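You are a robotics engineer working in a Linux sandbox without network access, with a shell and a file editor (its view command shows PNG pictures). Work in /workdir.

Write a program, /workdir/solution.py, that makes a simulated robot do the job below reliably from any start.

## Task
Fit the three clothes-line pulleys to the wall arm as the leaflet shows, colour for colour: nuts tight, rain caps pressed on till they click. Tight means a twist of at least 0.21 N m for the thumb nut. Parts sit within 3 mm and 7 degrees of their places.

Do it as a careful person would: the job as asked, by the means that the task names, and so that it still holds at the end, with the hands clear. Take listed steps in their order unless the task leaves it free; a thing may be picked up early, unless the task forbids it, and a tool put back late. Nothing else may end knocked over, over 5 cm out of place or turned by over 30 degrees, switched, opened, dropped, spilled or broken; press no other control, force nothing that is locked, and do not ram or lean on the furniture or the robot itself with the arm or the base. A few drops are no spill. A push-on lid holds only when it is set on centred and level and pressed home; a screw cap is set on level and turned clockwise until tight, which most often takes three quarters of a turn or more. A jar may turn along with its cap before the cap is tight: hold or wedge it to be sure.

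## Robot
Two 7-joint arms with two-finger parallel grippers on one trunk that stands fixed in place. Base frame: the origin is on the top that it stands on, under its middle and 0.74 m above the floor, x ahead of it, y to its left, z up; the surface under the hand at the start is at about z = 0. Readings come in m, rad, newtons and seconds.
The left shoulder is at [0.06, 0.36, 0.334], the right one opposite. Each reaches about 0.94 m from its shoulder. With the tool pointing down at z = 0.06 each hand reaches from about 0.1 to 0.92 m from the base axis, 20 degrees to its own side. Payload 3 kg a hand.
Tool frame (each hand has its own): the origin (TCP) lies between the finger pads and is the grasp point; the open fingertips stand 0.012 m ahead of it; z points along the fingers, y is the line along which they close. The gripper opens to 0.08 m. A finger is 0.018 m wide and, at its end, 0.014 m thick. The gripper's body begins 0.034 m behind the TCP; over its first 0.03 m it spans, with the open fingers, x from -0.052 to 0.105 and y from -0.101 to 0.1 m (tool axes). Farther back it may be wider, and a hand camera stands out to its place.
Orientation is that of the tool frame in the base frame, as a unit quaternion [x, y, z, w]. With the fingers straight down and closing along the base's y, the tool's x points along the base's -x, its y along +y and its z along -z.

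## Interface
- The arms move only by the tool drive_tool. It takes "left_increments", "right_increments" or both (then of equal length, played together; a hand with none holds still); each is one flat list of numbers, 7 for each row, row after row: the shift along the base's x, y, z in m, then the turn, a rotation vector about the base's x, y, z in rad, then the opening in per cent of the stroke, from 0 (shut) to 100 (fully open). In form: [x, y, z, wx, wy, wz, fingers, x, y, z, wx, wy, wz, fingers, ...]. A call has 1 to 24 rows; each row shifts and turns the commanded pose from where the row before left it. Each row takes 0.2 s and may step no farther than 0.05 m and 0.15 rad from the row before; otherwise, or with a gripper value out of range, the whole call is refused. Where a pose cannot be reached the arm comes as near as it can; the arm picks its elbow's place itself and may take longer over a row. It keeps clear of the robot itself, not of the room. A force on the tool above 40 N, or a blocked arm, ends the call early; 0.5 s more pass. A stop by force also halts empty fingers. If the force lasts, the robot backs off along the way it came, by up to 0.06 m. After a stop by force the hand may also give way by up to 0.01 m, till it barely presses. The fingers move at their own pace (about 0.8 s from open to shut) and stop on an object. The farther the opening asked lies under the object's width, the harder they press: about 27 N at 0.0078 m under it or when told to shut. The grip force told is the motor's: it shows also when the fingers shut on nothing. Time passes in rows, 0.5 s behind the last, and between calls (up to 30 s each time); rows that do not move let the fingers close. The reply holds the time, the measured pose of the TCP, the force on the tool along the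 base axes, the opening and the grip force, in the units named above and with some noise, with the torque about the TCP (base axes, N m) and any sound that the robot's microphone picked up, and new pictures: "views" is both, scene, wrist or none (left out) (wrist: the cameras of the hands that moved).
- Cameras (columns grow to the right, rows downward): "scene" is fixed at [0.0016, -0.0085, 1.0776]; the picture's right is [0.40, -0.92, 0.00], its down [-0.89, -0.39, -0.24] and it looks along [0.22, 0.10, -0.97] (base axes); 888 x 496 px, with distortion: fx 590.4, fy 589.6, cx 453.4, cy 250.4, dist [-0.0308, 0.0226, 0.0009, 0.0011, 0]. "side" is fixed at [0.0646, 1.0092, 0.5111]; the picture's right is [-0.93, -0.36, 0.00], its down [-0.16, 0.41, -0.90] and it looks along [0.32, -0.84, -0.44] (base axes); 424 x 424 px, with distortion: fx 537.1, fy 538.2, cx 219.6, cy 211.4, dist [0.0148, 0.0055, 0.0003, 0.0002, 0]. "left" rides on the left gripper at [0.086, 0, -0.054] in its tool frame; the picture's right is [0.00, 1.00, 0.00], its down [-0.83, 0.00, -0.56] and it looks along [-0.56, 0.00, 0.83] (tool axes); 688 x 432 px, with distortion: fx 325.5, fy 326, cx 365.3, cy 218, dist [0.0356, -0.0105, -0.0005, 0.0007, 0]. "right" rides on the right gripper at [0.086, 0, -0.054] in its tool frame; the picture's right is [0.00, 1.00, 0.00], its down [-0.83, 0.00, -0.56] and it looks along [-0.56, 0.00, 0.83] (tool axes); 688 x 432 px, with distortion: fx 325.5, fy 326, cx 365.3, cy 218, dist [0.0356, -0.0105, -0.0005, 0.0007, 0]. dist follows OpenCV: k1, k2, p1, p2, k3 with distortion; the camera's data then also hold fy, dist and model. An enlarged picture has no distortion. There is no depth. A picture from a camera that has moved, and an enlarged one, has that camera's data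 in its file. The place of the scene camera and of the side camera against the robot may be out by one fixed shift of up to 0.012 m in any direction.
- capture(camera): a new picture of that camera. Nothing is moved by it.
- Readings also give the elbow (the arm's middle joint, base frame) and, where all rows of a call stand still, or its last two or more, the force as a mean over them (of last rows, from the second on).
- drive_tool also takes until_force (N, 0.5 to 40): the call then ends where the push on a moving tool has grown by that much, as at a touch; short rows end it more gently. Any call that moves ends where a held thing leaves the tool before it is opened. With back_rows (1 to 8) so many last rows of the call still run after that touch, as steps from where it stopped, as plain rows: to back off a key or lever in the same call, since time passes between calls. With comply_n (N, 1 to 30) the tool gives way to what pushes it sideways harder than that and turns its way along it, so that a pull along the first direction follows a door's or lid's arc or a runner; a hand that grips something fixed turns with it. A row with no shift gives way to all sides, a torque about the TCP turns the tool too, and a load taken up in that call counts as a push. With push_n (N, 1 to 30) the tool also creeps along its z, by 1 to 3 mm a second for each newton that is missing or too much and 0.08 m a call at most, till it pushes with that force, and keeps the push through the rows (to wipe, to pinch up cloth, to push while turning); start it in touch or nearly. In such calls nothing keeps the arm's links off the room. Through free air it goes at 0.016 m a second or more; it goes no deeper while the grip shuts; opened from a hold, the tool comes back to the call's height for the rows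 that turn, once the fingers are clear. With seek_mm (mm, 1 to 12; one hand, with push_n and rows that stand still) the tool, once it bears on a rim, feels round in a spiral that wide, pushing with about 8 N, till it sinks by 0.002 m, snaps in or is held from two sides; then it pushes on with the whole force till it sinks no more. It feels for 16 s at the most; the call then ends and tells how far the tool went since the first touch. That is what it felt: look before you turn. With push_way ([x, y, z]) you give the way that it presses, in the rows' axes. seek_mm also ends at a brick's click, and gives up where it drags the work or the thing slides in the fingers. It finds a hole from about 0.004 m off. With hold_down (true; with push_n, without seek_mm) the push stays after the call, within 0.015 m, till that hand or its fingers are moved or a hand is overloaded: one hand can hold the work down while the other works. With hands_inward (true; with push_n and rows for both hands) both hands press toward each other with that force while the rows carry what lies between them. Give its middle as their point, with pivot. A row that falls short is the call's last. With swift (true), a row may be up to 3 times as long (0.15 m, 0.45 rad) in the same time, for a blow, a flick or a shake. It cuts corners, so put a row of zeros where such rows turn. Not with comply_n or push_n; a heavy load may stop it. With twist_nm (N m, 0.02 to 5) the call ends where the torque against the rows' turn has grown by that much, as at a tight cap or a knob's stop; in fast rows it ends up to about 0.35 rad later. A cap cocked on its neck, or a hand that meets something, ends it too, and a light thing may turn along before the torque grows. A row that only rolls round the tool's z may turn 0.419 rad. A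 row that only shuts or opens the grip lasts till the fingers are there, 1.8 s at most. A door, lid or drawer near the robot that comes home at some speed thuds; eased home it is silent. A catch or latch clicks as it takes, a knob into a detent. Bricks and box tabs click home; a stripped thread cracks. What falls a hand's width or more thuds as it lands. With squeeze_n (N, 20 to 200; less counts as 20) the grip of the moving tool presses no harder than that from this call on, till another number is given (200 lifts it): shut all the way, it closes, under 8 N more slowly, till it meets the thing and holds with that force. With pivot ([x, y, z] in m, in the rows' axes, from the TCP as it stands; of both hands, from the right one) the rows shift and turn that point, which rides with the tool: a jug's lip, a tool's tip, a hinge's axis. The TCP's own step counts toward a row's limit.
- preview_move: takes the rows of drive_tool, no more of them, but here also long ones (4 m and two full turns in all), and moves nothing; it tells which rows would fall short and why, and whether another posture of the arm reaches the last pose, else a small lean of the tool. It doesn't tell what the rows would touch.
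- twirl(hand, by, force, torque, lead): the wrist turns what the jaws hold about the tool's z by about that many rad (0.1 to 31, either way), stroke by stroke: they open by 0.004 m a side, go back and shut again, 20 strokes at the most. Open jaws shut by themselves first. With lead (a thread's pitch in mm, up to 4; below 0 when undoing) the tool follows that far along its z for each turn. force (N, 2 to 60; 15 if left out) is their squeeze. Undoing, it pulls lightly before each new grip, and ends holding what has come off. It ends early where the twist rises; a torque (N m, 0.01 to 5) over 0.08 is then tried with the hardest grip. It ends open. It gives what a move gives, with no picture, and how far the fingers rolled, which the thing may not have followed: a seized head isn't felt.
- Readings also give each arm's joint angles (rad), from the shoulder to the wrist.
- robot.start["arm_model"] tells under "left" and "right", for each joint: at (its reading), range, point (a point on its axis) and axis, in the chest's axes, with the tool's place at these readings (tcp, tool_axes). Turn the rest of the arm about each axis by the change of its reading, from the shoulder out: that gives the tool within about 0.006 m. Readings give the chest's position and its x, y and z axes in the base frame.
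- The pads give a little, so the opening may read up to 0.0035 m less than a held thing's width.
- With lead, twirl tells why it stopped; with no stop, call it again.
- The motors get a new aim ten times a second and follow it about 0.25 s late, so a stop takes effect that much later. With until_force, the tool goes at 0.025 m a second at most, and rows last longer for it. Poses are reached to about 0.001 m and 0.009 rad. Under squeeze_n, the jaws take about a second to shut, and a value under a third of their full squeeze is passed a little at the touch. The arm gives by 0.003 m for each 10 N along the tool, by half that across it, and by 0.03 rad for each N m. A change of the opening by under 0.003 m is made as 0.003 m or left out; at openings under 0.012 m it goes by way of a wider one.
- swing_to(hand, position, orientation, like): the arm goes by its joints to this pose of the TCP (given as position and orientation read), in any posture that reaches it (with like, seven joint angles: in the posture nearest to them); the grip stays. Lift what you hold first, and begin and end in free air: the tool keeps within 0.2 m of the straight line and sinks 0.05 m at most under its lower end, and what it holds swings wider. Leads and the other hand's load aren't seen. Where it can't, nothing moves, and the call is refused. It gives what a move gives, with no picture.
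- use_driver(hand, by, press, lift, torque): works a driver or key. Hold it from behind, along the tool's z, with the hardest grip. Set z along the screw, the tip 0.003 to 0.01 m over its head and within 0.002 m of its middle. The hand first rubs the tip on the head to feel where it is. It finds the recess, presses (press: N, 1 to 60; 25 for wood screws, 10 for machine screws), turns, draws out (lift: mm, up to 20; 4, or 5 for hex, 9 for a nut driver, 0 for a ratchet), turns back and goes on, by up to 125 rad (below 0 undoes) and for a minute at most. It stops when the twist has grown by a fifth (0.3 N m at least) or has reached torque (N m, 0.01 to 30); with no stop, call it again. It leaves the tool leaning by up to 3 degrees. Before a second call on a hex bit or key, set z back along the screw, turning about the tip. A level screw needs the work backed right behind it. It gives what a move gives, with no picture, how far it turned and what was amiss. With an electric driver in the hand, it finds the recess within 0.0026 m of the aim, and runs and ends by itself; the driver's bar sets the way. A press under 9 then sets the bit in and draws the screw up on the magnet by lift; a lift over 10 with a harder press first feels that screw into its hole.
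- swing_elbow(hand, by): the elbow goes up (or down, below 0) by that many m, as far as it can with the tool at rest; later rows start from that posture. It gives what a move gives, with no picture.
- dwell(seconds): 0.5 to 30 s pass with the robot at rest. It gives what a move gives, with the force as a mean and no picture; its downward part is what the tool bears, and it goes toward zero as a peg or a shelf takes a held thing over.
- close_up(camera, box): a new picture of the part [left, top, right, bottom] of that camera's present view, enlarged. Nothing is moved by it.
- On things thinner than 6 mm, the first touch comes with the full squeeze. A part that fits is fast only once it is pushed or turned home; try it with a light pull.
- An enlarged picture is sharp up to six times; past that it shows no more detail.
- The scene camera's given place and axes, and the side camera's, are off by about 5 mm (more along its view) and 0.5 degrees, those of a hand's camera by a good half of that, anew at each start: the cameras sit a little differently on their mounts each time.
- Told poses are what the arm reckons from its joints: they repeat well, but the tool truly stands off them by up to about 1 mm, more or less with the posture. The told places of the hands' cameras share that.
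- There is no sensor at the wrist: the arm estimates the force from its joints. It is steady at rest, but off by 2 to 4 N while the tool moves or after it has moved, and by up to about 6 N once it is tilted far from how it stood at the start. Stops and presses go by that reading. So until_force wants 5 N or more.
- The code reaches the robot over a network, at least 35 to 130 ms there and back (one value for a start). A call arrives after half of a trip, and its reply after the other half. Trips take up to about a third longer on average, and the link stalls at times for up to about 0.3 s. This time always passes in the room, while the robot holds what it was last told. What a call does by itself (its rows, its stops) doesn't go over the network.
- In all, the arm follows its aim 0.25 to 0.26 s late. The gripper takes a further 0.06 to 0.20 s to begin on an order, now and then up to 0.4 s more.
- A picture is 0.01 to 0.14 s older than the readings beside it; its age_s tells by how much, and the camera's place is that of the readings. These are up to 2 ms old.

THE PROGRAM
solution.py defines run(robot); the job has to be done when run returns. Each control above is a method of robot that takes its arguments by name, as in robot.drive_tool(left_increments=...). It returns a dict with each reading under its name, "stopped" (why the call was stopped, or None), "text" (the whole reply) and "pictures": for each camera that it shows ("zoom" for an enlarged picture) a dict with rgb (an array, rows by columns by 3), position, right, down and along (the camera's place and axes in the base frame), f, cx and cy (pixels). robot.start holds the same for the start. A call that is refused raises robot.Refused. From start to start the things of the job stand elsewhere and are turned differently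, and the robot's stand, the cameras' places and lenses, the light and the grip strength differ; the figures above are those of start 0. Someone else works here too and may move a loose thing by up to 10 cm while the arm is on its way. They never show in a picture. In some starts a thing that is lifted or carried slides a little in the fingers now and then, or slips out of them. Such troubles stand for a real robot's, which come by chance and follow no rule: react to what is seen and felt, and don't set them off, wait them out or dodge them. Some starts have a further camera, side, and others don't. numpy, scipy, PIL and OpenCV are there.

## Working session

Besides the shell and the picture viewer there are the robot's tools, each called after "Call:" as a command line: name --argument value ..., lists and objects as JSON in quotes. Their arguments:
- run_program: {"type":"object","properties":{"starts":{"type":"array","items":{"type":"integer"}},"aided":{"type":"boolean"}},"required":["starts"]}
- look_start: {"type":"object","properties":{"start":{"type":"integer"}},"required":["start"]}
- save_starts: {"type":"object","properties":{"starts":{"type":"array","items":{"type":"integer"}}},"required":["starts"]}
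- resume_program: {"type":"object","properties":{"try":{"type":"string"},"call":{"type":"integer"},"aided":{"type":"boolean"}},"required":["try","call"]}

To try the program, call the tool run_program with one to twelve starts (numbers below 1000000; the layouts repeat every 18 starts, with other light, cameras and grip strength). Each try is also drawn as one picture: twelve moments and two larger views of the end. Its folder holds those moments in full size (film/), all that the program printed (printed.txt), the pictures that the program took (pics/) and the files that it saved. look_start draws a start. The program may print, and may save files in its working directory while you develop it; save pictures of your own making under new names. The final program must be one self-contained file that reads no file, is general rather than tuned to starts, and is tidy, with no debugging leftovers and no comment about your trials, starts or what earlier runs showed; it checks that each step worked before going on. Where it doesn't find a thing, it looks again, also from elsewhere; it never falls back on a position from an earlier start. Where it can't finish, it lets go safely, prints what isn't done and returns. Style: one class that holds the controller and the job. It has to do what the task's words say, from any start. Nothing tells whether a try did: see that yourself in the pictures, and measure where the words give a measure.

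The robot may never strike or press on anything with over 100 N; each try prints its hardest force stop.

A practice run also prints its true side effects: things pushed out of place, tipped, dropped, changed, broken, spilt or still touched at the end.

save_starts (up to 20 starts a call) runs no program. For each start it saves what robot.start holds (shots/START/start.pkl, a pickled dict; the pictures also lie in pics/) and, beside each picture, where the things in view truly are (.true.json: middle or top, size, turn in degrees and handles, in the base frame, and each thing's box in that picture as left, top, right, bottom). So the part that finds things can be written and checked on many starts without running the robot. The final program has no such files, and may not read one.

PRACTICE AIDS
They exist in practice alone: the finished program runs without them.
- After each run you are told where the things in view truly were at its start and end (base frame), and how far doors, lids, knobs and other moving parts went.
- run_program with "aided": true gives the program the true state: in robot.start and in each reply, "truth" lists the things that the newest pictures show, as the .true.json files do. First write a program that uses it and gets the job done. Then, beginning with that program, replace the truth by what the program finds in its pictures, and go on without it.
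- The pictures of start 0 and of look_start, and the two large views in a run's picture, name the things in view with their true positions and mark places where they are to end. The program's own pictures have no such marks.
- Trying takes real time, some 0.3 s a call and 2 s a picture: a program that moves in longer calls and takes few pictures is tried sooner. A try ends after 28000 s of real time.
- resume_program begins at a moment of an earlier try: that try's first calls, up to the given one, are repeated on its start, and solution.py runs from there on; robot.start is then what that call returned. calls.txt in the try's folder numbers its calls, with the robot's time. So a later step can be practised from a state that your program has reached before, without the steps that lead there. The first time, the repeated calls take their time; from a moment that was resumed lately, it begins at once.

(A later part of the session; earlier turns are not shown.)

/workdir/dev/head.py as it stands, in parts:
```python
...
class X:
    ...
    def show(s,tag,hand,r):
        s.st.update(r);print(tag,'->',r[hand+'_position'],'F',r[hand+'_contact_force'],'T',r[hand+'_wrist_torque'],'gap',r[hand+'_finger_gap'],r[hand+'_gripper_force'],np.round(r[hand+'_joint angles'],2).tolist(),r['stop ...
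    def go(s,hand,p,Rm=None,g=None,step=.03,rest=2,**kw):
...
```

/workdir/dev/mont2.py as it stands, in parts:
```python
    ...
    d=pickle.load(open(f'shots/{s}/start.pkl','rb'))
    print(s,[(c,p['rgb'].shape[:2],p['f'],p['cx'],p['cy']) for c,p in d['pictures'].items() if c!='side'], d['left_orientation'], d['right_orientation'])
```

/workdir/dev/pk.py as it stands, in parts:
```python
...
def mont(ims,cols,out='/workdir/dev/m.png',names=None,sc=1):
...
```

View /workdir/dev/m.png

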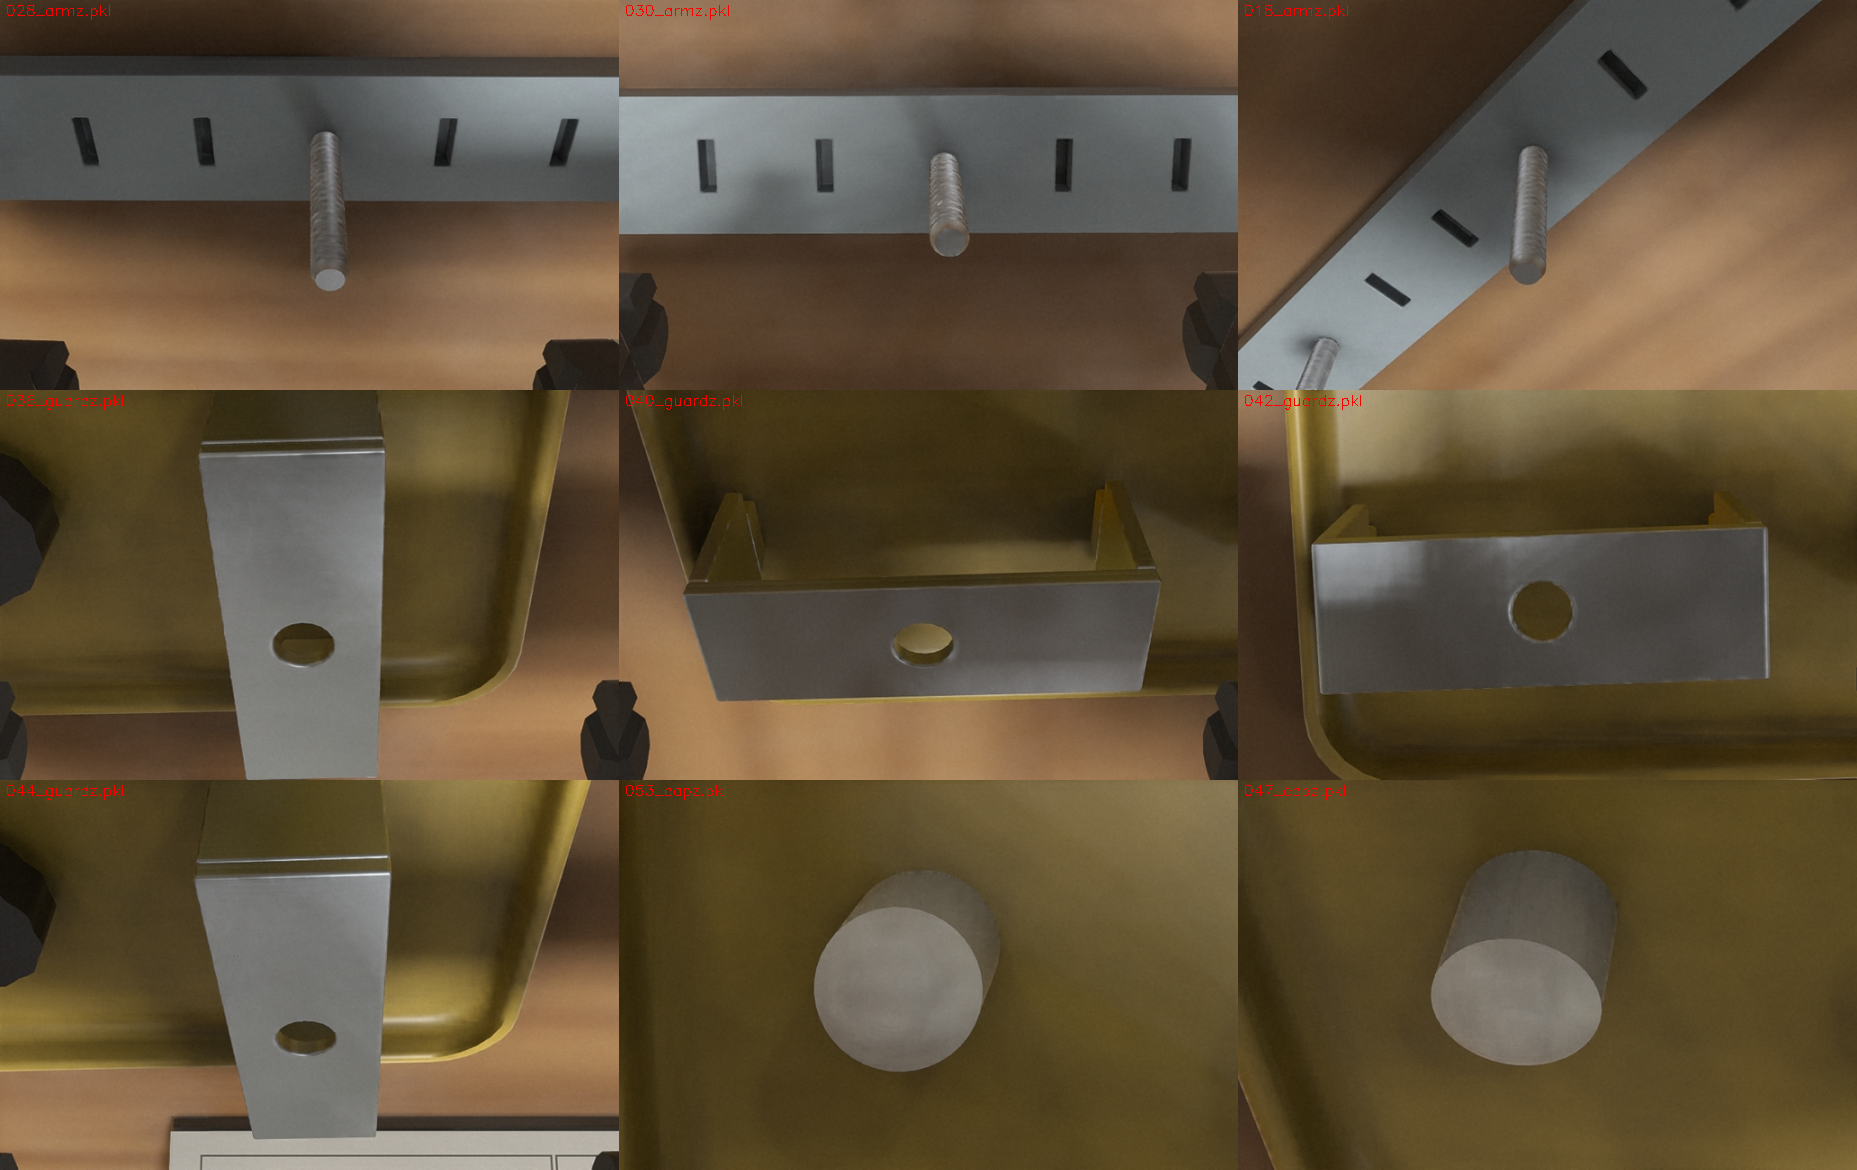

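```bash
cd /workdir; cat > dev/vis.py <<'EOF'
import numpy as np, cv2, pickle, glob
from scipy.spatial.transform import Rotation as R
from scipy.optimize import least_squares
np.set_printoptions(precision=4,suppress=True,linewidth=160)
def rot(v): return cv2.Rodrigues(np.asarray(v,float))[0]
class Pic:
    def __init__(s,p,d=None):
        s.rgb=p['rgb'];s.p0=np.array(p['position']);M=np.array([p['right'],p['down'],p['along']]).T
        u,_,vt=np.linalg.svd(M);s.R0=u@vt;s.p=s.p0;s.R=s.R0
        s.f=np.array([p['f'],p.get('fy',p['f'])]);s.c=np.array([p['cx'],p['cy']]);s.dist=np.array(p.get('dist',np.zeros(5)));s.d=d
        s.im=cv2.GaussianBlur(np.sqrt(s.rgb.astype(np.float32)+8)*16,(0,0),0.7)
    def corr(s,c):
        s.p=s.p0+s.R0@c[:3];s.R=s.R0@rot(c[3:6])
    def proj(s,P):
        c=(np.asarray(P)-s.p)@s.R;x=c[...,0]/c[...,2];y=c[...,1]/c[...,2];r=np.minimum(x*x+y*y,2.2);k1,k2,p1,p2,k3=s.dist
        k=1+r*(k1+r*(k2+r*k3))
        return np.stack([x*k+2*p1*x*y+p2*(r+2*x*x),y*k+p1*(r+2*y*y)+2*p2*x*y],-1)*s.f+s.c
    def ray(s,uv):
        K=np.array([[s.f[0],0,s.c[0]],[0,s.f[1],s.c[1]],[0,0,1]])
        n=cv2.undistortPoints(np.array(uv,float).reshape(-1,1,2),K,s.dist).reshape(-1,2)
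        return np.c_[n,np.ones(len(n))]@s.R.T
    def onz(s,uv,z):
        r=s.ray(uv);return s.p+r*((z-s.p[2])/r[:,2:])
    def top(s,x0,x1,y0,y1,z,res):
        Y,Xx=np.meshgrid(np.arange(y1,y0,-res),np.arange(x1,x0,-res));uv=s.proj(np.stack([Xx,Y,Xx*0+z],-1)).astype(np.float32)
        return cv2.remap(s.rgb,uv[...,0],uv[...,1],cv2.INTER_CUBIC)
    def edges(s,P,T,reach,sig=None):
        u=s.proj(P);t=s.proj(P+T*1e-4)-u;t/=np.linalg.norm(t,axis=1,keepdims=True)+1e-12;n=np.c_[-t[:,1],t[:,0]]
        o=np.arange(-reach-1,reach+1.01,.5)
        prof=0
        for k in (-1.5,0,1.5):
            m=(u[:,None]+k*t[:,None]+o[None,:,None]*n[:,None]).astype(np.float32)
            prof=prof+cv2.remap(s.im,m[...,0],m[...,1],cv2.INTER_CUBIC,borderMode=cv2.BORDER_REPLICATE)/3
        g=np.linalg.norm(prof[:,2:]-prof[:,:-2],axis=2);o=o[1:-1]
        pk=(g[:,1:-1]>=g[:,2:])&(g[:,1:-1]>g[:,:-2])
        sc=np.where(pk,g[:,1:-1]*np.exp(-.5*(o[1:-1]/(sig or reach))**2),0);i=sc.argmax(1)+1;j=np.arange(len(u))
        a,b,c=g[j,i-1],g[j,i],g[j,i+1];off=o[i]+.25*(a-c)/np.minimum(a-2*b+c,-1e-6)
        H,W=s.rgb.shape[:2];ok=(u[:,0]>3)&(u[:,0]<W-4)&(u[:,1]>3)&(u[:,1]<H-4)&(sc.max(1)>0)&(b>2)
        return u+off[:,None]*n,n,ok,b
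def load(f):
    d=pickle.load(open(f,'rb'));return Pic(d['pic'],d)
def seg(a,b,n,m=.08):
    a=np.array(a,float);b=np.array(b,float);k=np.linspace(m,1-m,n)[:,None]
    return a+k*(b-a),np.tile((b-a)/np.linalg.norm(b-a),(n,1))
def arc(c,r,n,a0=0,a1=2*np.pi):
    a=a0+(np.arange(n)+.5)/n*(a1-a0);return np.array(c)+r*np.c_[np.cos(a),np.sin(a),0*a],np.c_[-np.sin(a),np.cos(a),0*a]
def cat(L): return np.vstack([l[0] for l in L]),np.vstack([l[1] for l in L])
EOF
cat > dev/t1.py <<'EOF'
from vis import *; from pk import mont
D='/workdir/runs/005_start3/'
p=load(D+'031_arm.pkl')
ims=[p.top(.265,.405,-.02,.37,z,.00025) for z in (.012,)]
im=ims[0].copy()
for y in np.arange(-.02,.37,.01):
    X=int((.37-y)/.00025);cv2.line(im,(X,0),(X,10),(255,0,0));
    if round(y*100)%2==0: cv2.putText(im,'%d'%round(y*1000),(X-10,22),0,.4,(255,0,0))
for x in np.arange(.265,.405,.01):
    Y=int((.405-x)/.00025);cv2.line(im,(0,Y),(10,Y),(255,0,0));cv2.putText(im,'%d'%round(x*1000),(12,Y+4),0,.4,(255,0,0))
mont([im,np.hstack([p.rgb,load(D+'025_arm.pkl').rgb])],1)
EOF
cd dev; python3 t1.py
```

```text
(no output)
```

View /workdir/dev/m.png

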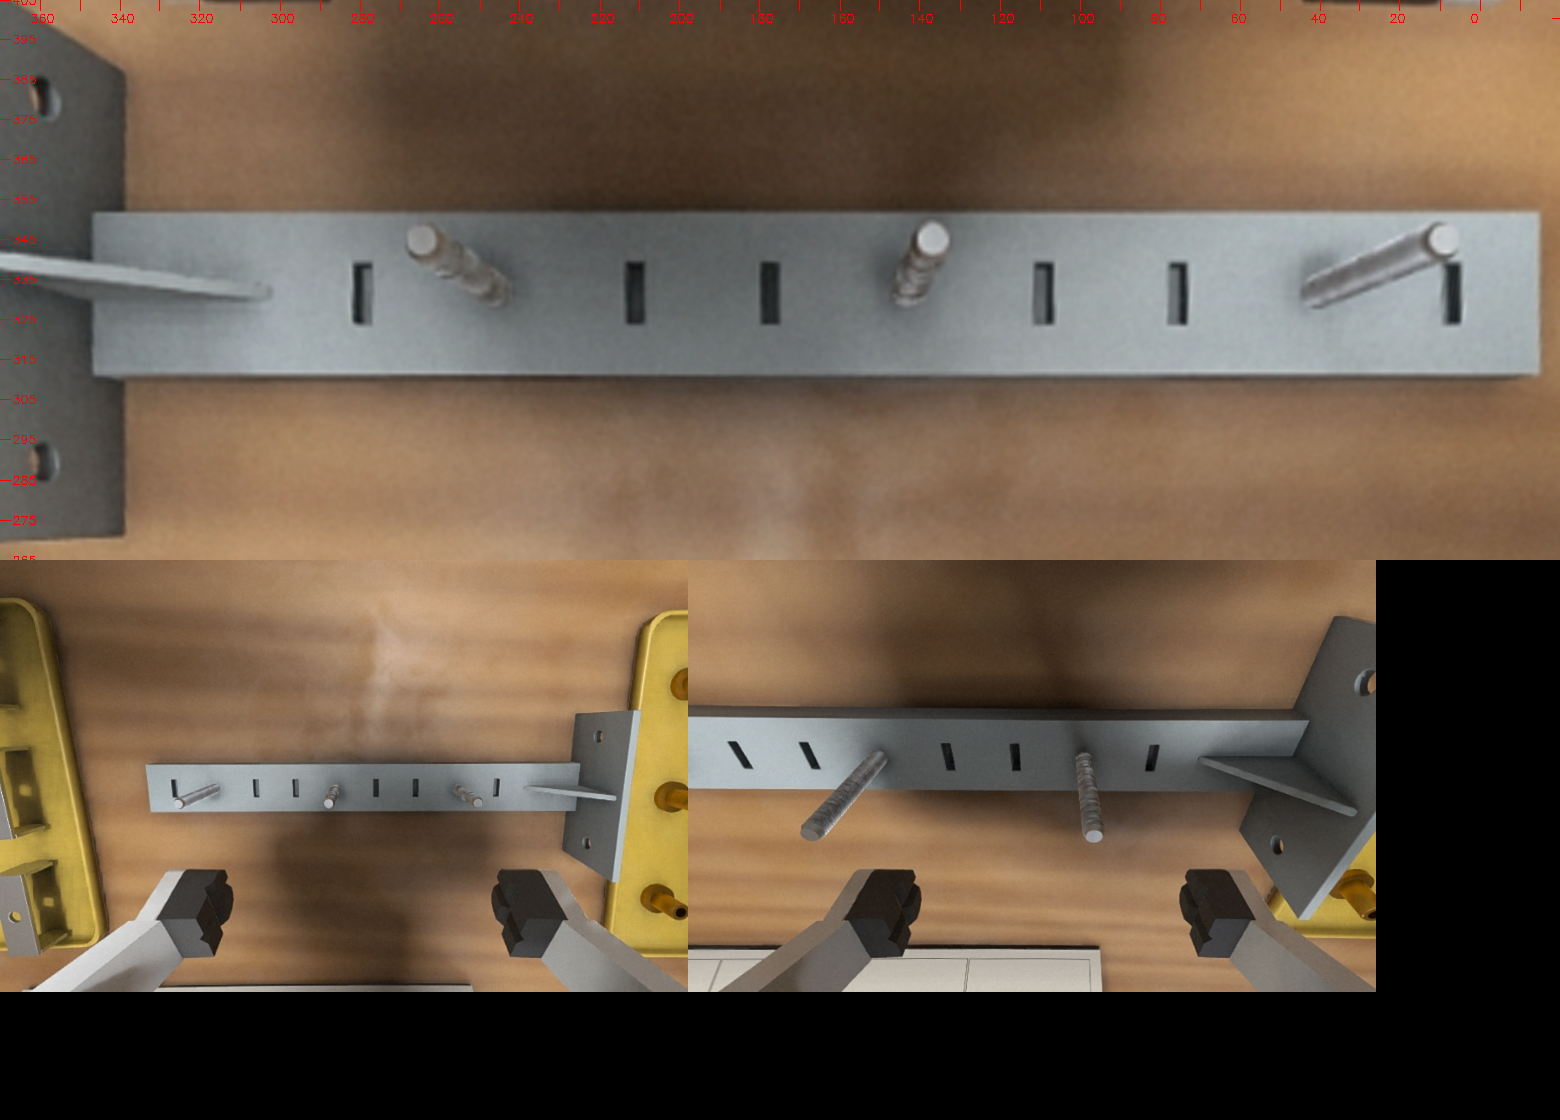

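```bash
cd /workdir/dev; cat > t2.py <<'EOF'
from vis import *; from pk import mont
D='/workdir/runs/005_start3/'
fs=sorted(glob.glob(D+'*_arm*.pkl'));pics=[load(f) for f in fs]
names='pitch slot sw sl half ztop tip zs rs rt s0'.split()
g0=np.array([.1,.0335,.00215,.00765,.02,.012,-.152,.068,.004,.003,.143])
def model(g,cam):
    pitch,slot,sw,sl,half,zt,tip,zs,rs,rt,s0=g;L=[];tag=[]
    def add(e,t): L.append(e);tag.extend([t]*len(e[0]))
    for k in (-1,0,1):
        y=s0+k*pitch
        for e in (-1,1):
            c=y+e*slot
            for f in (-1,1):
                add(seg([.335-sl,c+f*sw,zt],[.335+sl,c+f*sw,zt],6,.12),0)
                add(seg([.335+f*sl,c-sw,zt],[.335+f*sl,c+sw,zt],2,.35),0)
        v=np.array([.335,y])-cam[:2];d=np.linalg.norm(v);v/=d;w=np.array([-v[1],v[0]])
        for f in (-1,1):
            b=np.array([.335,y])+rs*(f*w*np.sqrt(1-(rs/d)**2)-v*rs/d);add(seg([*b,zt+.006],[*b,zs-.004],12),1)
        add(arc([.335,y,zs],rt,14),2)
    for f in (-1,1): add(seg([.335+f*half,s0+tip,zt],[.335+f*half,s0+.15,zt],40,.02),3)
    add(seg([.335-half,s0+tip,zt],[.335+half,s0+tip,zt],8),4)
    return (*cat(L),np.array(tag))
def hidden(p,P):
    u=p.proj(P);h=np.zeros(len(P),bool)
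    d=p.d;Rt=R.from_quat(d['right_orientation']).as_matrix();q=(P-d['right_position'])@Rt;c=(p.p-d['right_position'])@Rt
    for z in np.linspace(-.03,.013,12):
        k=(z-c[2])/(q[:,2]-c[2]);x=c+(q-c)*k[:,None];h|=(np.abs(x[:,0])<.013)&(np.abs(x[:,1])>.035)&(np.abs(x[:,1])<.075)&(k<1)&(k>0)
    return h
x=np.r_[np.zeros(6),g0,np.zeros(6*len(pics))]
def setp(x,i):
    p=pics[i];p.corr(x[:6]);e=x[6+len(g0)+6*(i//2):][:6];piv=np.array(p.d['right_position']);r=rot(e[3:]);p.p=piv+r@(p.p-piv)+e[:3];p.R=r@p.R
x=np.r_[np.zeros(6),g0,np.zeros(3*len(pics))]
for it,(reach,pg,pv) in enumerate([(.004,1e-5,1e-5),(.003,1e-5,1e-4),(.002,3e-4,3e-4),(.001,1e-3,5e-4),(.0007,3e-3,5e-4),(.0005,3e-3,5e-4),(.0005,3e-3,5e-4)]):
    E=[]
    for i,p in enumerate(pics):
        setp(x,i);P,T,tag=model(x[6:17],p.p);r=max(2,int(reach*p.f[0]/.16));e,n,ok,b=p.edges(P,T,r);ok&=~hidden(p,P)
        if it<2: ok&=(tag!=2)
        E.append((e,n,ok,tag))
    def res(x,split=False):
        o=[]
        for i,p in enumerate(pics):
            setp(x,i);P,T,tag=model(x[6:17],p.p);e,n,ok,_=E[i];o.append((((p.proj(P)-e)*n).sum(1))[ok])
        if split: return o
        o=np.concatenate(o);sc=max(.3,reach*400)
        return np.r_[np.sign(o)*np.sqrt(np.log1p((o/sc)**2)),(x[6:17]-g0)/pg,(x[17:].reshape(-1,6)/[pv,pv,pv,pv*3,pv*3,pv*3]).ravel()*3,x[:6]/.01]
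    x=least_squares(res,x,x_scale=1e-3,max_nfev=6).x
    print(it,x[:6],dict(zip(names,(x[6:17]*1000).round(2).tolist())),np.median(np.abs(np.concatenate(res(x,1)))))
print(x[17:].reshape(-1,6)*1000)
pickle.dump(x,open('ba3.pkl','wb'))
ims=[]
for i in (16,17,7,14):
    p=pics[i];setp(x,i);P,T,tag=model(x[6:17],p.p);im=p.rgb.copy()
    for u in p.proj(P): cv2.circle(im,tuple(int(v) for v in np.round(u*16)),10,(255,0,0),-1,cv2.LINE_AA,4)
    ims.append(im)
mont(ims,2)
EOF
time python3 t2.py
```

```text
0 [-0.0027  0.0016  0.0021 -0.0047  0.0152  0.0006] {'pitch': 100.0, 'slot': 33.5, 'sw': 2.14, 'sl': 7.66, 'half': 20.05, 'ztop': 12.0, 'tip': -152.0, 'zs': 68.0, 'rs': 3.98, 'rt': 3.0, 's0': 143.04} 1.7382353219146034
1 [-0.0029  0.0018  0.0034 -0.0044  0.0153  0.0015] {'pitch': 100.0, 'slot': 33.5, 'sw': 2.13, 'sl': 7.65, 'half': 20.05, 'ztop': 12.0, 'tip': -152.0, 'zs': 68.0, 'rs': 3.99, 'rt': 3.0, 's0': 143.05} 1.128040471776994
2 [ 0.0001  0.0023  0.0043 -0.0034  0.0032  0.0006] {'pitch': 100.1, 'slot': 33.56, 'sw': 2.2, 'sl': 7.66, 'half': 20.05, 'ztop': 13.12, 'tip': -152.93, 'zs': 67.56, 'rs': 3.96, 'rt': 2.93, 's0': 144.6} 0.2863161736049799
3 [ 0.0006  0.0026  0.0046 -0.0024  0.0012  0.0005] {'pitch': 100.03, 'slot': 33.53, 'sw': 2.27, 'sl': 7.65, 'half': 19.99, 'ztop': 13.43, 'tip': -154.33, 'zs': 67.76, 'rs': 3.99, 'rt': 2.97, 's0': 144.95} 0.20122995255845413
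4 [ 0.0007  0.0027  0.0045 -0.0023  0.0013  0.0006] {'pitch': 100.06, 'slot': 33.54, 'sw': 2.27, 'sl': 7.65, 'half': 20.0, 'ztop': 13.49, 'tip': -155.18, 'zs': 67.85, 'rs': 3.99, 'rt': 2.97, 's0': 145.0} 0.19331824595273608
5 [ 0.0008  0.0027  0.0044 -0.0022  0.0013  0.0005] {'pitch': 100.07, 'slot': 33.54, 'sw': 2.27, 'sl': 7.65, 'half': 20.0, 'ztop': 13.53, 'tip': -155.15, 'zs': 67.9, 'rs': 3.99, 'rt': 2.97, 's0': 145.16} 0.1872386508357487
6 [ 0.0008  0.0027  0.0044 -0.0023  0.0012  0.0005] {'pitch': 100.07, 'slot': 33.54, 'sw': 2.27, 'sl': 7.65, 'half': 20.0, 'ztop': 13.53, 'tip': -155.15, 'zs': 67.9, 'rs': 4.0, 'rt': 2.97, 's0': 145.19} 0.1841042919924321
[[ 0.0096  0.0139  0.0482  0.3606  0.0271 -0.216 ]
 [ 0.0963 -0.0532 -0.0643 -0.0062 -0.4943 -0.2181]
 [ 0.223  -0.1151  0.0748  0.3109 -0.6223 -0.0144]
 [ 0.2219 -0.0873 -0.1718  0.0047 -0.9097  0.1082]
 [ 0.0478  0.0523 -0.1091  0.2319  0.1051 -0.6015]
 [ 0.1504  0.0109 -0.0628  0.6285 -0.7557  0.5005]
 [ 0.0247  0.0106 -0.0854  0.3531 -0.1221 -0.4872]
 [ 0.0356 -0.1495  0.2406 -0.0409 -0.0853  0.3608]
 [-0.0178 -0.0668  0.1572  0.1463 -0.2877 -0.1405]
 [ 0.1151  0.3228 -0.1547  0.1993 -0.2108  0.218 ]
 [ 0.0163  0.0536  0.2167  0.0543 -0.4789  0.7829]
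 [ 0.1992  0.0124 -0.0914  0.2342  0.2972 -0.2461]]
real	1m43.123s
user	1m47.339s
sys	0m0.364s
```

View /workdir/dev/m.png

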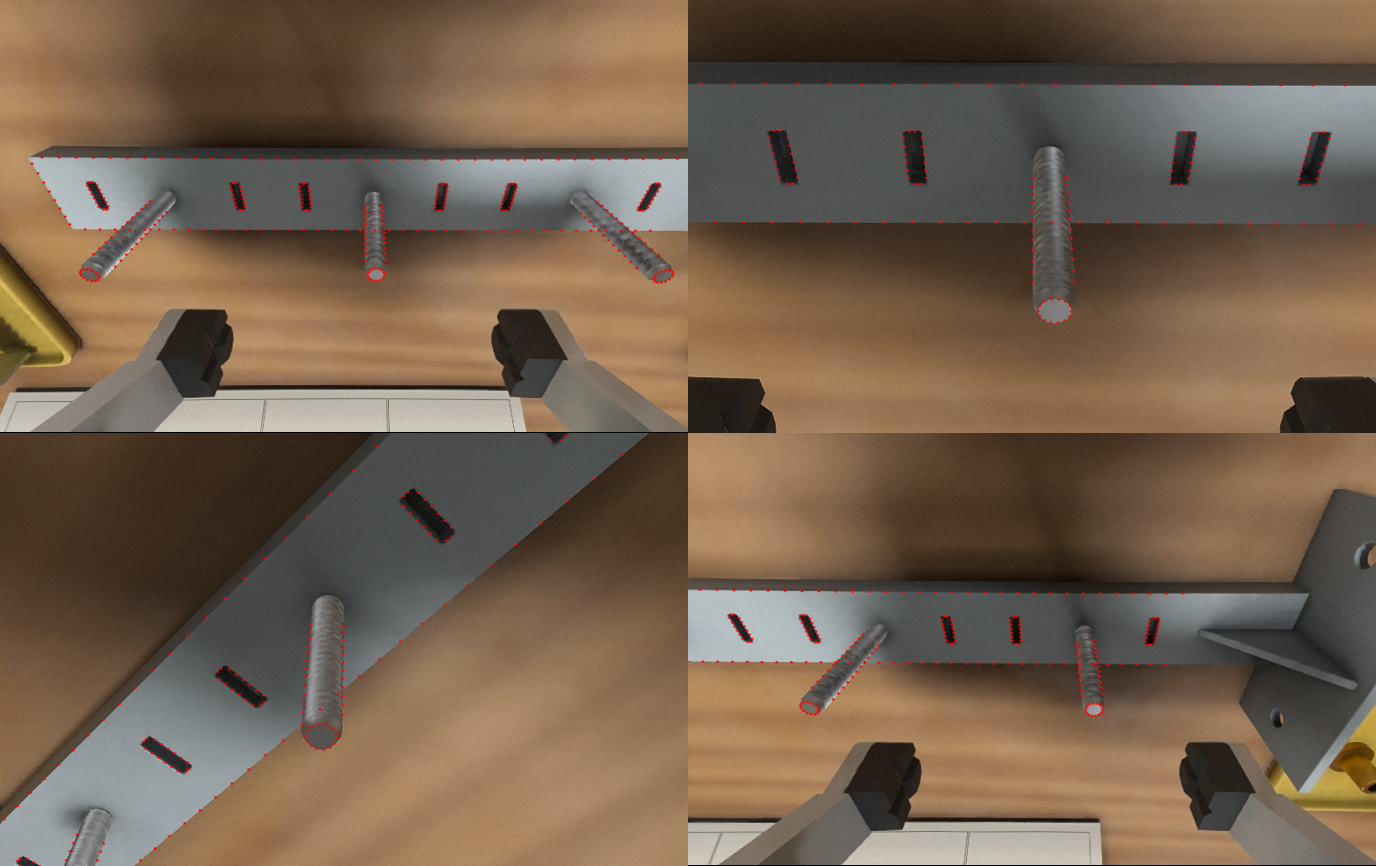

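```bash
cd /workdir/dev; cat > t3.py <<'EOF'
from vis import *; from pk import mont
D='/workdir/runs/005_start3/'
c=pickle.load(open('ba3.pkl','rb'))[:6]
pics=[load(f) for f in sorted(glob.glob(D+'*_fing*.pkl'))]
for p in pics:
    p.corr(c);d=p.d;Rt=R.from_quat(d['right_orientation']).as_matrix()
    n0=Rt.T@(p.p0-d['right_position']);print(n0,(Rt.T@p.R0).round(4).tolist(),d['right_finger_gap'])
    p.p=Rt.T@(p.p-d['right_position']);p.R=Rt.T@p.R;p.gap=d['right_finger_gap']
L,Rr=pics[1],pics[2]
px={'tipin':((490,20),(872,18)),'tipmid':((358,22),(1005,25)),'tipout':((295,22),(1058,20)),'heelmid':((261,188),(1096,190)),'heelout':((189,190),(1165,190)),
'padnear':((394,186),(960,186)),'root':((276,188),(1078,188)),'rootfar':((353,319),(1004,318)),'padfar':((458,315),(900,316)),'padfar2':((488,237),(871,238)),
'knee':((169,191),(1186,191))}
V={}
for k,(a,b) in px.items():
    b=(b[0]-688,b[1])
    def r(P): return np.r_[L.proj(np.array([P[0],-P[1]-.04,P[2]]))-a,Rr.proj(np.array([P[0],P[1]+.04,P[2]]))-b]
    s=least_squares(r,[0,0,0],x_scale=1e-3);V[k]=s.x;print(k,s.x*1000,s.fun)
def onx(uv,x):
    r=Rr.ray([(uv[0]-688,uv[1])])[0];P=Rr.p+r*(x-Rr.p[0])/r[0];return P-[0,.04,0]
V['up_out']=onx((1370,326),.0097);V['up_in']=onx((1370,421),.0097);V['up_far']=onx((1108,428),-.0095);V['rootfar2']=onx((1004,325),-.009)
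for k in list(V)[-4:]: print(k,V[k]*1000)
lines=[('tipin','tipmid'),('tipmid','heelmid'),('tipout','heelout'),('root','rootfar'),('padfar','rootfar'),('padfar','padfar2'),('padnear','root'),('knee','up_out'),('root','up_in'),('rootfar2','up_far')]
x0=np.array([[V[a],V[b]] for a,b in lines]);x=x0.copy()
def model(x,gap):
    P,T=cat([seg(a,b,12,.12) for a,b in x]);P=P+[0,gap/2,0];m=np.array([1,-1,1]);return np.vstack([P,P*m]),np.vstack([T,T*m])
for reach in (4,3,2,2):
    E=[]
    for p in pics:
        P,T=model(x,p.gap);e,n,ok,b=p.edges(P,T,reach if p.f[0]>400 else 2)
        if p.gap<.03: ok&=np.tile(np.repeat([0,1,1,1,0,0,0,1,1,1],12),2)>0
        E.append((e,n,ok,b))
    def res(v,split=False):
        o=[(((p.proj(model(v[:-6].reshape(-1,2,3),p.gap)[0])-e)*n).sum(1)) for p,(e,n,ok,b) in zip(pics,E)]
        if split: return o
        o=np.concatenate([a[e[2]]*(1 if p.f[0]>400 else .3) for a,e,p in zip(o,E,pics)])
        return np.r_[np.sign(o)*np.sqrt(np.log1p((o/.4)**2)),(v[:-6]-x0.ravel())/.0005,v[-6:]]
    v=least_squares(res,np.r_[x.ravel(),np.zeros(6)],x_scale=1e-3,max_nfev=10).x;x=v[:-6].reshape(-1,2,3)
o=res(v,1)
for i in (1,2,4,5,7,8,10):
    a=np.where(E[i][2],o[i],np.nan).reshape(2,-1,12);print(i,np.nanmedian(a,2).round(2).tolist())
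print([(l,(v*1000).round(2).tolist()) for l,v in zip(lines,x)])
pickle.dump(x,open('fing.pkl','wb'))
EOF
time python3 t3.py 2>&1 | grep -v Warn | grep -v nanmed
```

```text
[ 0.0861  0.0002 -0.0537] [[0.0002, -0.8276, -0.5613], [1.0, 0.0006, -0.0006], [0.0008, -0.5613, 0.8276]] 0.0801
[ 0.0861  0.0002 -0.0537] [[0.0002, -0.8276, -0.5613], [1.0, 0.0006, -0.0006], [0.0008, -0.5613, 0.8276]] 0.0801
[ 0.0861  0.0002 -0.0537] [[0.0001, -0.8276, -0.5613], [1.0, 0.0006, -0.0006], [0.0008, -0.5613, 0.8276]] 0.0801
[ 0.0861  0.0002 -0.0537] [[0.0001, -0.8277, -0.5612], [1.0, 0.0006, -0.0006], [0.0008, -0.5612, 0.8277]] 0.048
[ 0.0861  0.0002 -0.0537] [[0.0001, -0.8277, -0.5612], [1.0, 0.0006, -0.0006], [0.0008, -0.5612, 0.8277]] 0.048
[ 0.0861  0.0002 -0.0537] [[0.0002, -0.8277, -0.5612], [1.0, 0.0006, -0.0006], [0.0008, -0.5612, 0.8277]] 0.048
[ 0.0861  0.0002 -0.0538] [[0.0002, -0.8277, -0.5612], [1.0, 0.0006, -0.0006], [0.0008, -0.5612, 0.8277]] 0.02
[ 0.0861  0.0002 -0.0538] [[0.0001, -0.8277, -0.5612], [1.0, 0.0006, -0.0006], [0.0008, -0.5612, 0.8277]] 0.02
[ 0.0861  0.0002 -0.0538] [[0.0001, -0.8277, -0.5612], [1.0, 0.0006, -0.0006], [0.0009, -0.5612, 0.8277]] 0.02
[ 0.0861  0.0002 -0.0537] [[0.0001, -0.8277, -0.5612], [1.0, 0.0006, -0.0006], [0.0009, -0.5612, 0.8277]] 0.0
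[ 0.0861  0.0002 -0.0537] [[0.0001, -0.8277, -0.5612], [1.0, 0.0006, -0.0006], [0.0009, -0.5612, 0.8277]] 0.0
tipin [-32.594   20.6465  44.6547] [-0.0002 -1.2384  0.0002  1.2391]
tipmid [-41.8308  43.4113  51.6745] [ 0.0002  1.2793 -0.0002 -1.2802]
tipout [ 7.1084 15.1981 10.9398] [-0.0002 -1.2132  0.0002  1.214 ]
heelmid [-20.9934  29.4506  13.72  ] [ 0.0002  0.856  -0.0002 -0.8567]
heelout [-8.694  27.1764  5.785 ] [-0.     -0.1275  0.      0.1276]
padnear [-7.2754  8.7704  5.2552] [-0.     -0.1744  0.      0.1745]
root [-8.0236 19.28    5.5462] [-0.     -0.1476  0.      0.1477]
rootfar [-30.8999  20.0246   6.1882] [-0.0002 -0.6201  0.0002  0.6205]
padfar [-35.4751  11.9132   8.8439] [ 0.0001  0.3481 -0.0001 -0.3483]
padfar2 [-34.3748  11.3306  16.5717] [ 0.0001  0.3189 -0.0001 -0.3191]
knee [-12.8539  32.0809   8.3338] [-0.     -0.1225  0.      0.1226]
up_out [  9.7     21.3202 -15.1483]
up_in [  9.7     17.4697 -20.5964]
up_far [ -9.5     12.9487 -12.7743]
rootfar2 [-9.      8.3046 -5.568 ]
1 [[nan, nan, nan, nan, nan, nan, nan, nan, nan, nan], [1.05, -1.0, 0.15, -0.93, -0.15, 0.13, 0.0, 0.62, -0.07, nan]]
2 [[0.37, -0.07, 0.11, -0.37, 0.07, 1.3, -0.03, 0.17, -0.01, -0.06], [nan, nan, nan, nan, nan, nan, nan, nan, nan, nan]]
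4 [[nan, nan, nan, nan, nan, nan, nan, nan, nan, nan], [-0.51, -0.33, 0.15, nan, 0.97, -1.11, 0.03, -0.02, nan, 0.82]]
5 [[-0.26, -0.24, nan, nan, -0.95, 0.0, 0.02, nan, nan, 0.61], [nan, nan, nan, nan, nan, nan, nan, nan, nan, nan]]
7 [[nan, nan, nan, nan, nan, nan, nan, nan, nan, nan], [nan, nan, nan, nan, nan, nan, nan, nan, nan, nan]]
8 [[nan, -0.08, -0.21, nan, nan, nan, nan, nan, -0.49, -0.05], [nan, nan, nan, nan, nan, nan, nan, nan, nan, nan]]
10 [[nan, nan, nan, 0.77, nan, nan, nan, -0.02, 0.11, nan], [nan, nan, -1.11, 0.1, nan, nan, nan, nan, -0.91, nan]]
[(('tipin', 'tipmid'), [[-32.38, 20.65, 44.91], [-41.21, 43.41, 52.41]]), (('tipmid', 'heelmid'), [[-41.42, 43.03, 52.04], [-20.74, 29.32, 13.91]]), (('tipout', 'heelout'), [[7.23, 15.26, 10.72], [-8.53, 27.18, 5.31]]), (('root', 'rootfar'), [[-8.02, 19.36, 5.45], [-30.91, 19.81, 6.01]]), (('padfar', 'rootfar'), [[-35.44, 11.88, 8.79], [-30.87, 20.0, 6.18]]), (('padfar', 'padfar2'), [[-35.36, 11.72, 8.82], [-34.54, 11.38, 16.59]]), (('padnear', 'root'), [[-7.28, 8.77, 5.26], [-7.96, 19.28, 5.64]]), (('knee', 'up_out'), [[-12.91, 32.19, 8.23], [9.71, 21.28, -15.12]]), (('root', 'up_in'), [[-8.64, 19.71, 5.07], [9.64, 17.32, -20.63]]), (('rootfar2', 'up_far'), [[-9.16, 8.25, -5.59], [-9.78, 12.49, -13.01]])]
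real	0m8.274s
user	0m11.812s
sys	0m0.134s
```

```bash
cd /workdir/dev; python3 - <<'EOF'
s=open('t3.py').read()
a=s.index("L,Rr=");b=s.index("def onx")
s=s[:a]+'''L,Rr=pics[8],pics[2]
px={'tipin':((220,448),(872,18)),'tipmid':((338,452),(1005,25)),'tipout':((396,450),(1058,20)),'heelmid':((372,620),(1096,190)),'heelout':((441,621),(1165,190)),
'padnear':((238,617),(960,186)),'root':((354,619),(1078,188)),'rootfar':((329,749),(1004,318)),'padfar':((225,746),(900,316)),'padfar2':((217,668),(871,238)),
'knee':((462,622),(1186,191))}
V={}
for k,(a,b) in px.items():
    b=(b[0]-688,b[1]);a=(a[0],a[1]-433)
    def r(P): return np.r_[L.proj(np.array([P[0],P[1]+.01,P[2]]))-a,Rr.proj(np.array([P[0],P[1]+.04,P[2]]))-b]
    s=least_squares(r,[0,0,0],x_scale=1e-3);V[k]=s.x;print(k,s.x*1000,s.fun)
'''+s[b:]
s=s.replace("print(n0,(Rt.T@p.R0).round(4).tolist(),d['right_finger_gap'])","")
open('t3.py','w').write(s)
EOF
python3 t3.py 2>&1 | grep -v Warn | grep -v nanmed | sed 's/\[nan, nan, nan, nan, nan, nan, nan, nan, nan, nan\]//'
```

```text
tipin [ 6.0609  0.4776 12.1563] [ 0.0002 -0.0667 -0.0002  0.0667]
tipmid [8.729  9.6237 9.3367] [-0.0036  1.4163  0.0035 -1.4158]
tipout [ 7.9715 14.625  10.331 ] [ 0.0002 -0.0759 -0.0002  0.0759]
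heelmid [ 8.7531  9.5373 -5.3224] [ 0.0005 -0.1911 -0.0005  0.191 ]
heelout [ 8.7202 14.37   -5.3405] [ 0.002  -0.6896 -0.0019  0.6894]
padnear [ 8.6227  0.1973 -4.9692] [ 0.002  -0.6908 -0.0019  0.6905]
root [ 8.8403  8.277  -5.2633] [ 0.002  -0.6913 -0.0019  0.691 ]
rootfar [-9.0034  8.5232 -5.0723] [ 0.002  -0.643  -0.002   0.6428]
padfar [-8.8337  0.303  -4.9624] [ 0.0005 -0.1453 -0.0004  0.1452]
padfar2 [-8.7224  0.1753  1.4401] [ 0.0003 -0.1029 -0.0003  0.1028]
knee [ 8.6613 15.8409 -5.3796] [ 0.002  -0.6894 -0.0019  0.6891]
up_out [  9.7     21.3202 -15.1483]
up_in [  9.7     17.4697 -20.5964]
up_far [ -9.5     12.9487 -12.7743]
rootfar2 [-9.      8.3046 -5.568 ]
1 [, [0.9, 1.45, 0.21, 0.29, 0.08, 1.13, 0.1, -0.79, 1.44, nan]]
2 [[0.17, 0.01, 1.94, 0.15, -0.01, 0.02, -0.08, 0.0, 0.09, -0.06], ]
4 [, [0.96, 1.24, 0.82, 0.88, 0.05, -0.66, -0.02, 1.9, 1.24, 0.8]]
5 [[0.28, 0.47, 0.14, 0.22, 0.08, -0.05, 0.1, 0.17, 0.84, 0.6], ]
7 [, [nan, 1.2, 1.87, 0.94, nan, nan, nan, 1.39, 1.52, nan]]
8 [[nan, 0.06, 0.09, 0.01, nan, nan, nan, -0.13, 0.06, -0.06], ]
10 [[nan, nan, nan, 0.53, nan, nan, nan, 0.65, nan, nan], [nan, nan, -0.18, -0.4, nan, nan, nan, -0.41, nan, nan]]
[(('tipin', 'tipmid'), [[6.13, 0.48, 12.24], [9.12, 9.63, 9.8]]), (('tipmid', 'heelmid'), [[8.6, 9.62, 9.34], [8.74, 9.59, -5.32]]), (('tipout', 'heelout'), [[7.88, 14.62, 10.33], [7.99, 14.74, -5.32]]), (('root', 'rootfar'), [[8.84, 8.3, -5.23], [-9.0, 8.24, -5.33]]), (('padfar', 'rootfar'), [[-8.87, 0.3, -4.91], [-9.04, 8.52, -5.05]]), (('padfar', 'padfar2'), [[-9.18, 0.27, -4.96], [-9.12, 0.18, 1.44]]), (('padnear', 'root'), [[8.63, 0.2, -4.94], [8.91, 8.28, -5.14]]), (('knee', 'up_out'), [[9.05, 15.57, -5.53], [9.55, 21.38, -15.12]]), (('root', 'up_in'), [[8.82, 7.96, -5.46], [10.15, 16.97, -20.85]]), (('rootfar2',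 'up_far'), [[-9.16, 8.25, -5.59], [-9.79, 12.49, -13.01]])]
```

```bash
cd /workdir/dev; python3 - <<'EOF'
s=open('t3.py').read()
s=s.replace("for reach in (4,3,2,2):\n    E=[]","""B=[(p.p.copy(),p.R.copy()) for p in pics];cc=np.zeros(6)
def setc(c):
    r=rot([c[1],0,c[2]])
    for p,(a,b) in zip(pics,B): p.p=r@a+[0,c[0],0];p.R=r@b
for reach in (5,4,4,3,3,2):
    E=[];setc(cc)""")
s=s.replace("    def res(v,split=False):\n","    def res(v,split=False):\n        setc(v[-6:])\n")
s=s.replace("np.r_[x.ravel(),np.zeros(6)],x_scale=1e-3,max_nfev=10).x;x=v[:-6].reshape(-1,2,3)","np.r_[x.ravel(),cc],x_scale=1e-3,max_nfev=20).x;x=v[:-6].reshape(-1,2,3);cc=v[-6:];print(cc*1000)")
s=s.replace("np.log1p((o/.4)**2)","np.log1p((o/(.2*reach))**2)")
s=s.replace("print(k,s.x*1000,s.fun)","")
s+='''
ims=[]
for i in (1,2,5,10):
    p=pics[i];P,T=model(x,p.gap);im=np.uint8(255*(p.rgb/255)**.7)
    for u in p.proj(P): cv2.circle(im,tuple(int(v) for v in np.round(u*16)),14,(255,0,0),-1,cv2.LINE_AA,4)
    ims.append(im)
mont(ims,2)
'''
open('t3.py','w').write(s)
EOF
python3 t3.py 2>&1 | grep -v Warn | grep -v nanmed | sed 's/\[nan, nan, nan, nan, nan, nan, nan, nan, nan, nan\]//'
```

```text
up_out [  9.7     21.3202 -15.1483]
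up_in [  9.7     17.4697 -20.5964]
up_far [ -9.5     12.9487 -12.7743]
rootfar2 [-9.      8.3046 -5.568 ]
[-0.1364  0.1388  0.2349  0.      0.      0.    ]
[-0.1355  0.5692  1.2117  0.      0.      0.    ]
[-0.1355  0.5575  1.1796  0.      0.      0.    ]
[-0.135   0.5449  1.1467  0.      0.      0.    ]
[-0.1355  0.5427  1.1271  0.      0.      0.    ]
[-0.1344  0.5116  1.0599  0.      0.      0.    ]
1 [, [0.87, 0.33, -0.11, -0.16, 0.03, 0.0, 0.02, 0.01, -0.16, 0.09]]
2 [[0.17, 0.9, -0.15, -0.33, -0.12, 0.03, -0.2, -0.03, -0.4, -0.1], ]
4 [, [0.83, 0.04, 0.22, -0.1, -0.04, -0.04, -0.08, -0.93, -0.95, -0.22]]
5 [[0.26, 1.2, 0.04, -0.01, 0.05, -0.08, 0.05, 0.04, 0.12, 0.69], ]
7 [, [nan, 0.33, -0.43, 0.04, nan, nan, nan, -0.02, 0.01, 0.47]]
8 [[nan, 0.65, -0.08, -0.04, nan, nan, nan, -0.26, -0.62, 0.01], ]
10 [[nan, nan, nan, 0.64, nan, nan, nan, -0.15, nan, nan], [nan, nan, 0.24, -0.84, nan, nan, nan, -0.59, nan, 0.76]]
[(('tipin', 'tipmid'), [[6.12, 0.47, 12.21], [9.13, 9.61, 9.81]]), (('tipmid', 'heelmid'), [[8.5, 9.53, 9.34], [8.54, 9.4, -5.32]]), (('tipout', 'heelout'), [[8.3, 14.35, 10.34], [8.63, 14.42, -5.34]]), (('root', 'rootfar'), [[8.84, 8.16, -5.24], [-9.0, 8.1, -5.36]]), (('padfar', 'rootfar'), [[-8.88, 0.3, -4.91], [-9.04, 8.52, -5.05]]), (('padfar', 'padfar2'), [[-9.26, 0.13, -4.96], [-9.14, 0.04, 1.44]]), (('padnear', 'root'), [[8.64, 0.2, -4.94], [8.91, 8.28, -5.14]]), (('knee', 'up_out'), [[8.91, 15.54, -5.54], [9.67, 21.23, -15.21]]), (('root', 'up_in'), [[8.74, 8.0, -5.44], [10.09, 16.88, -20.92]]), (('rootfar2', 'up_far'), [[-9.24, 8.15, -5.64], [-9.81, 12.39, -13.08]])]
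```

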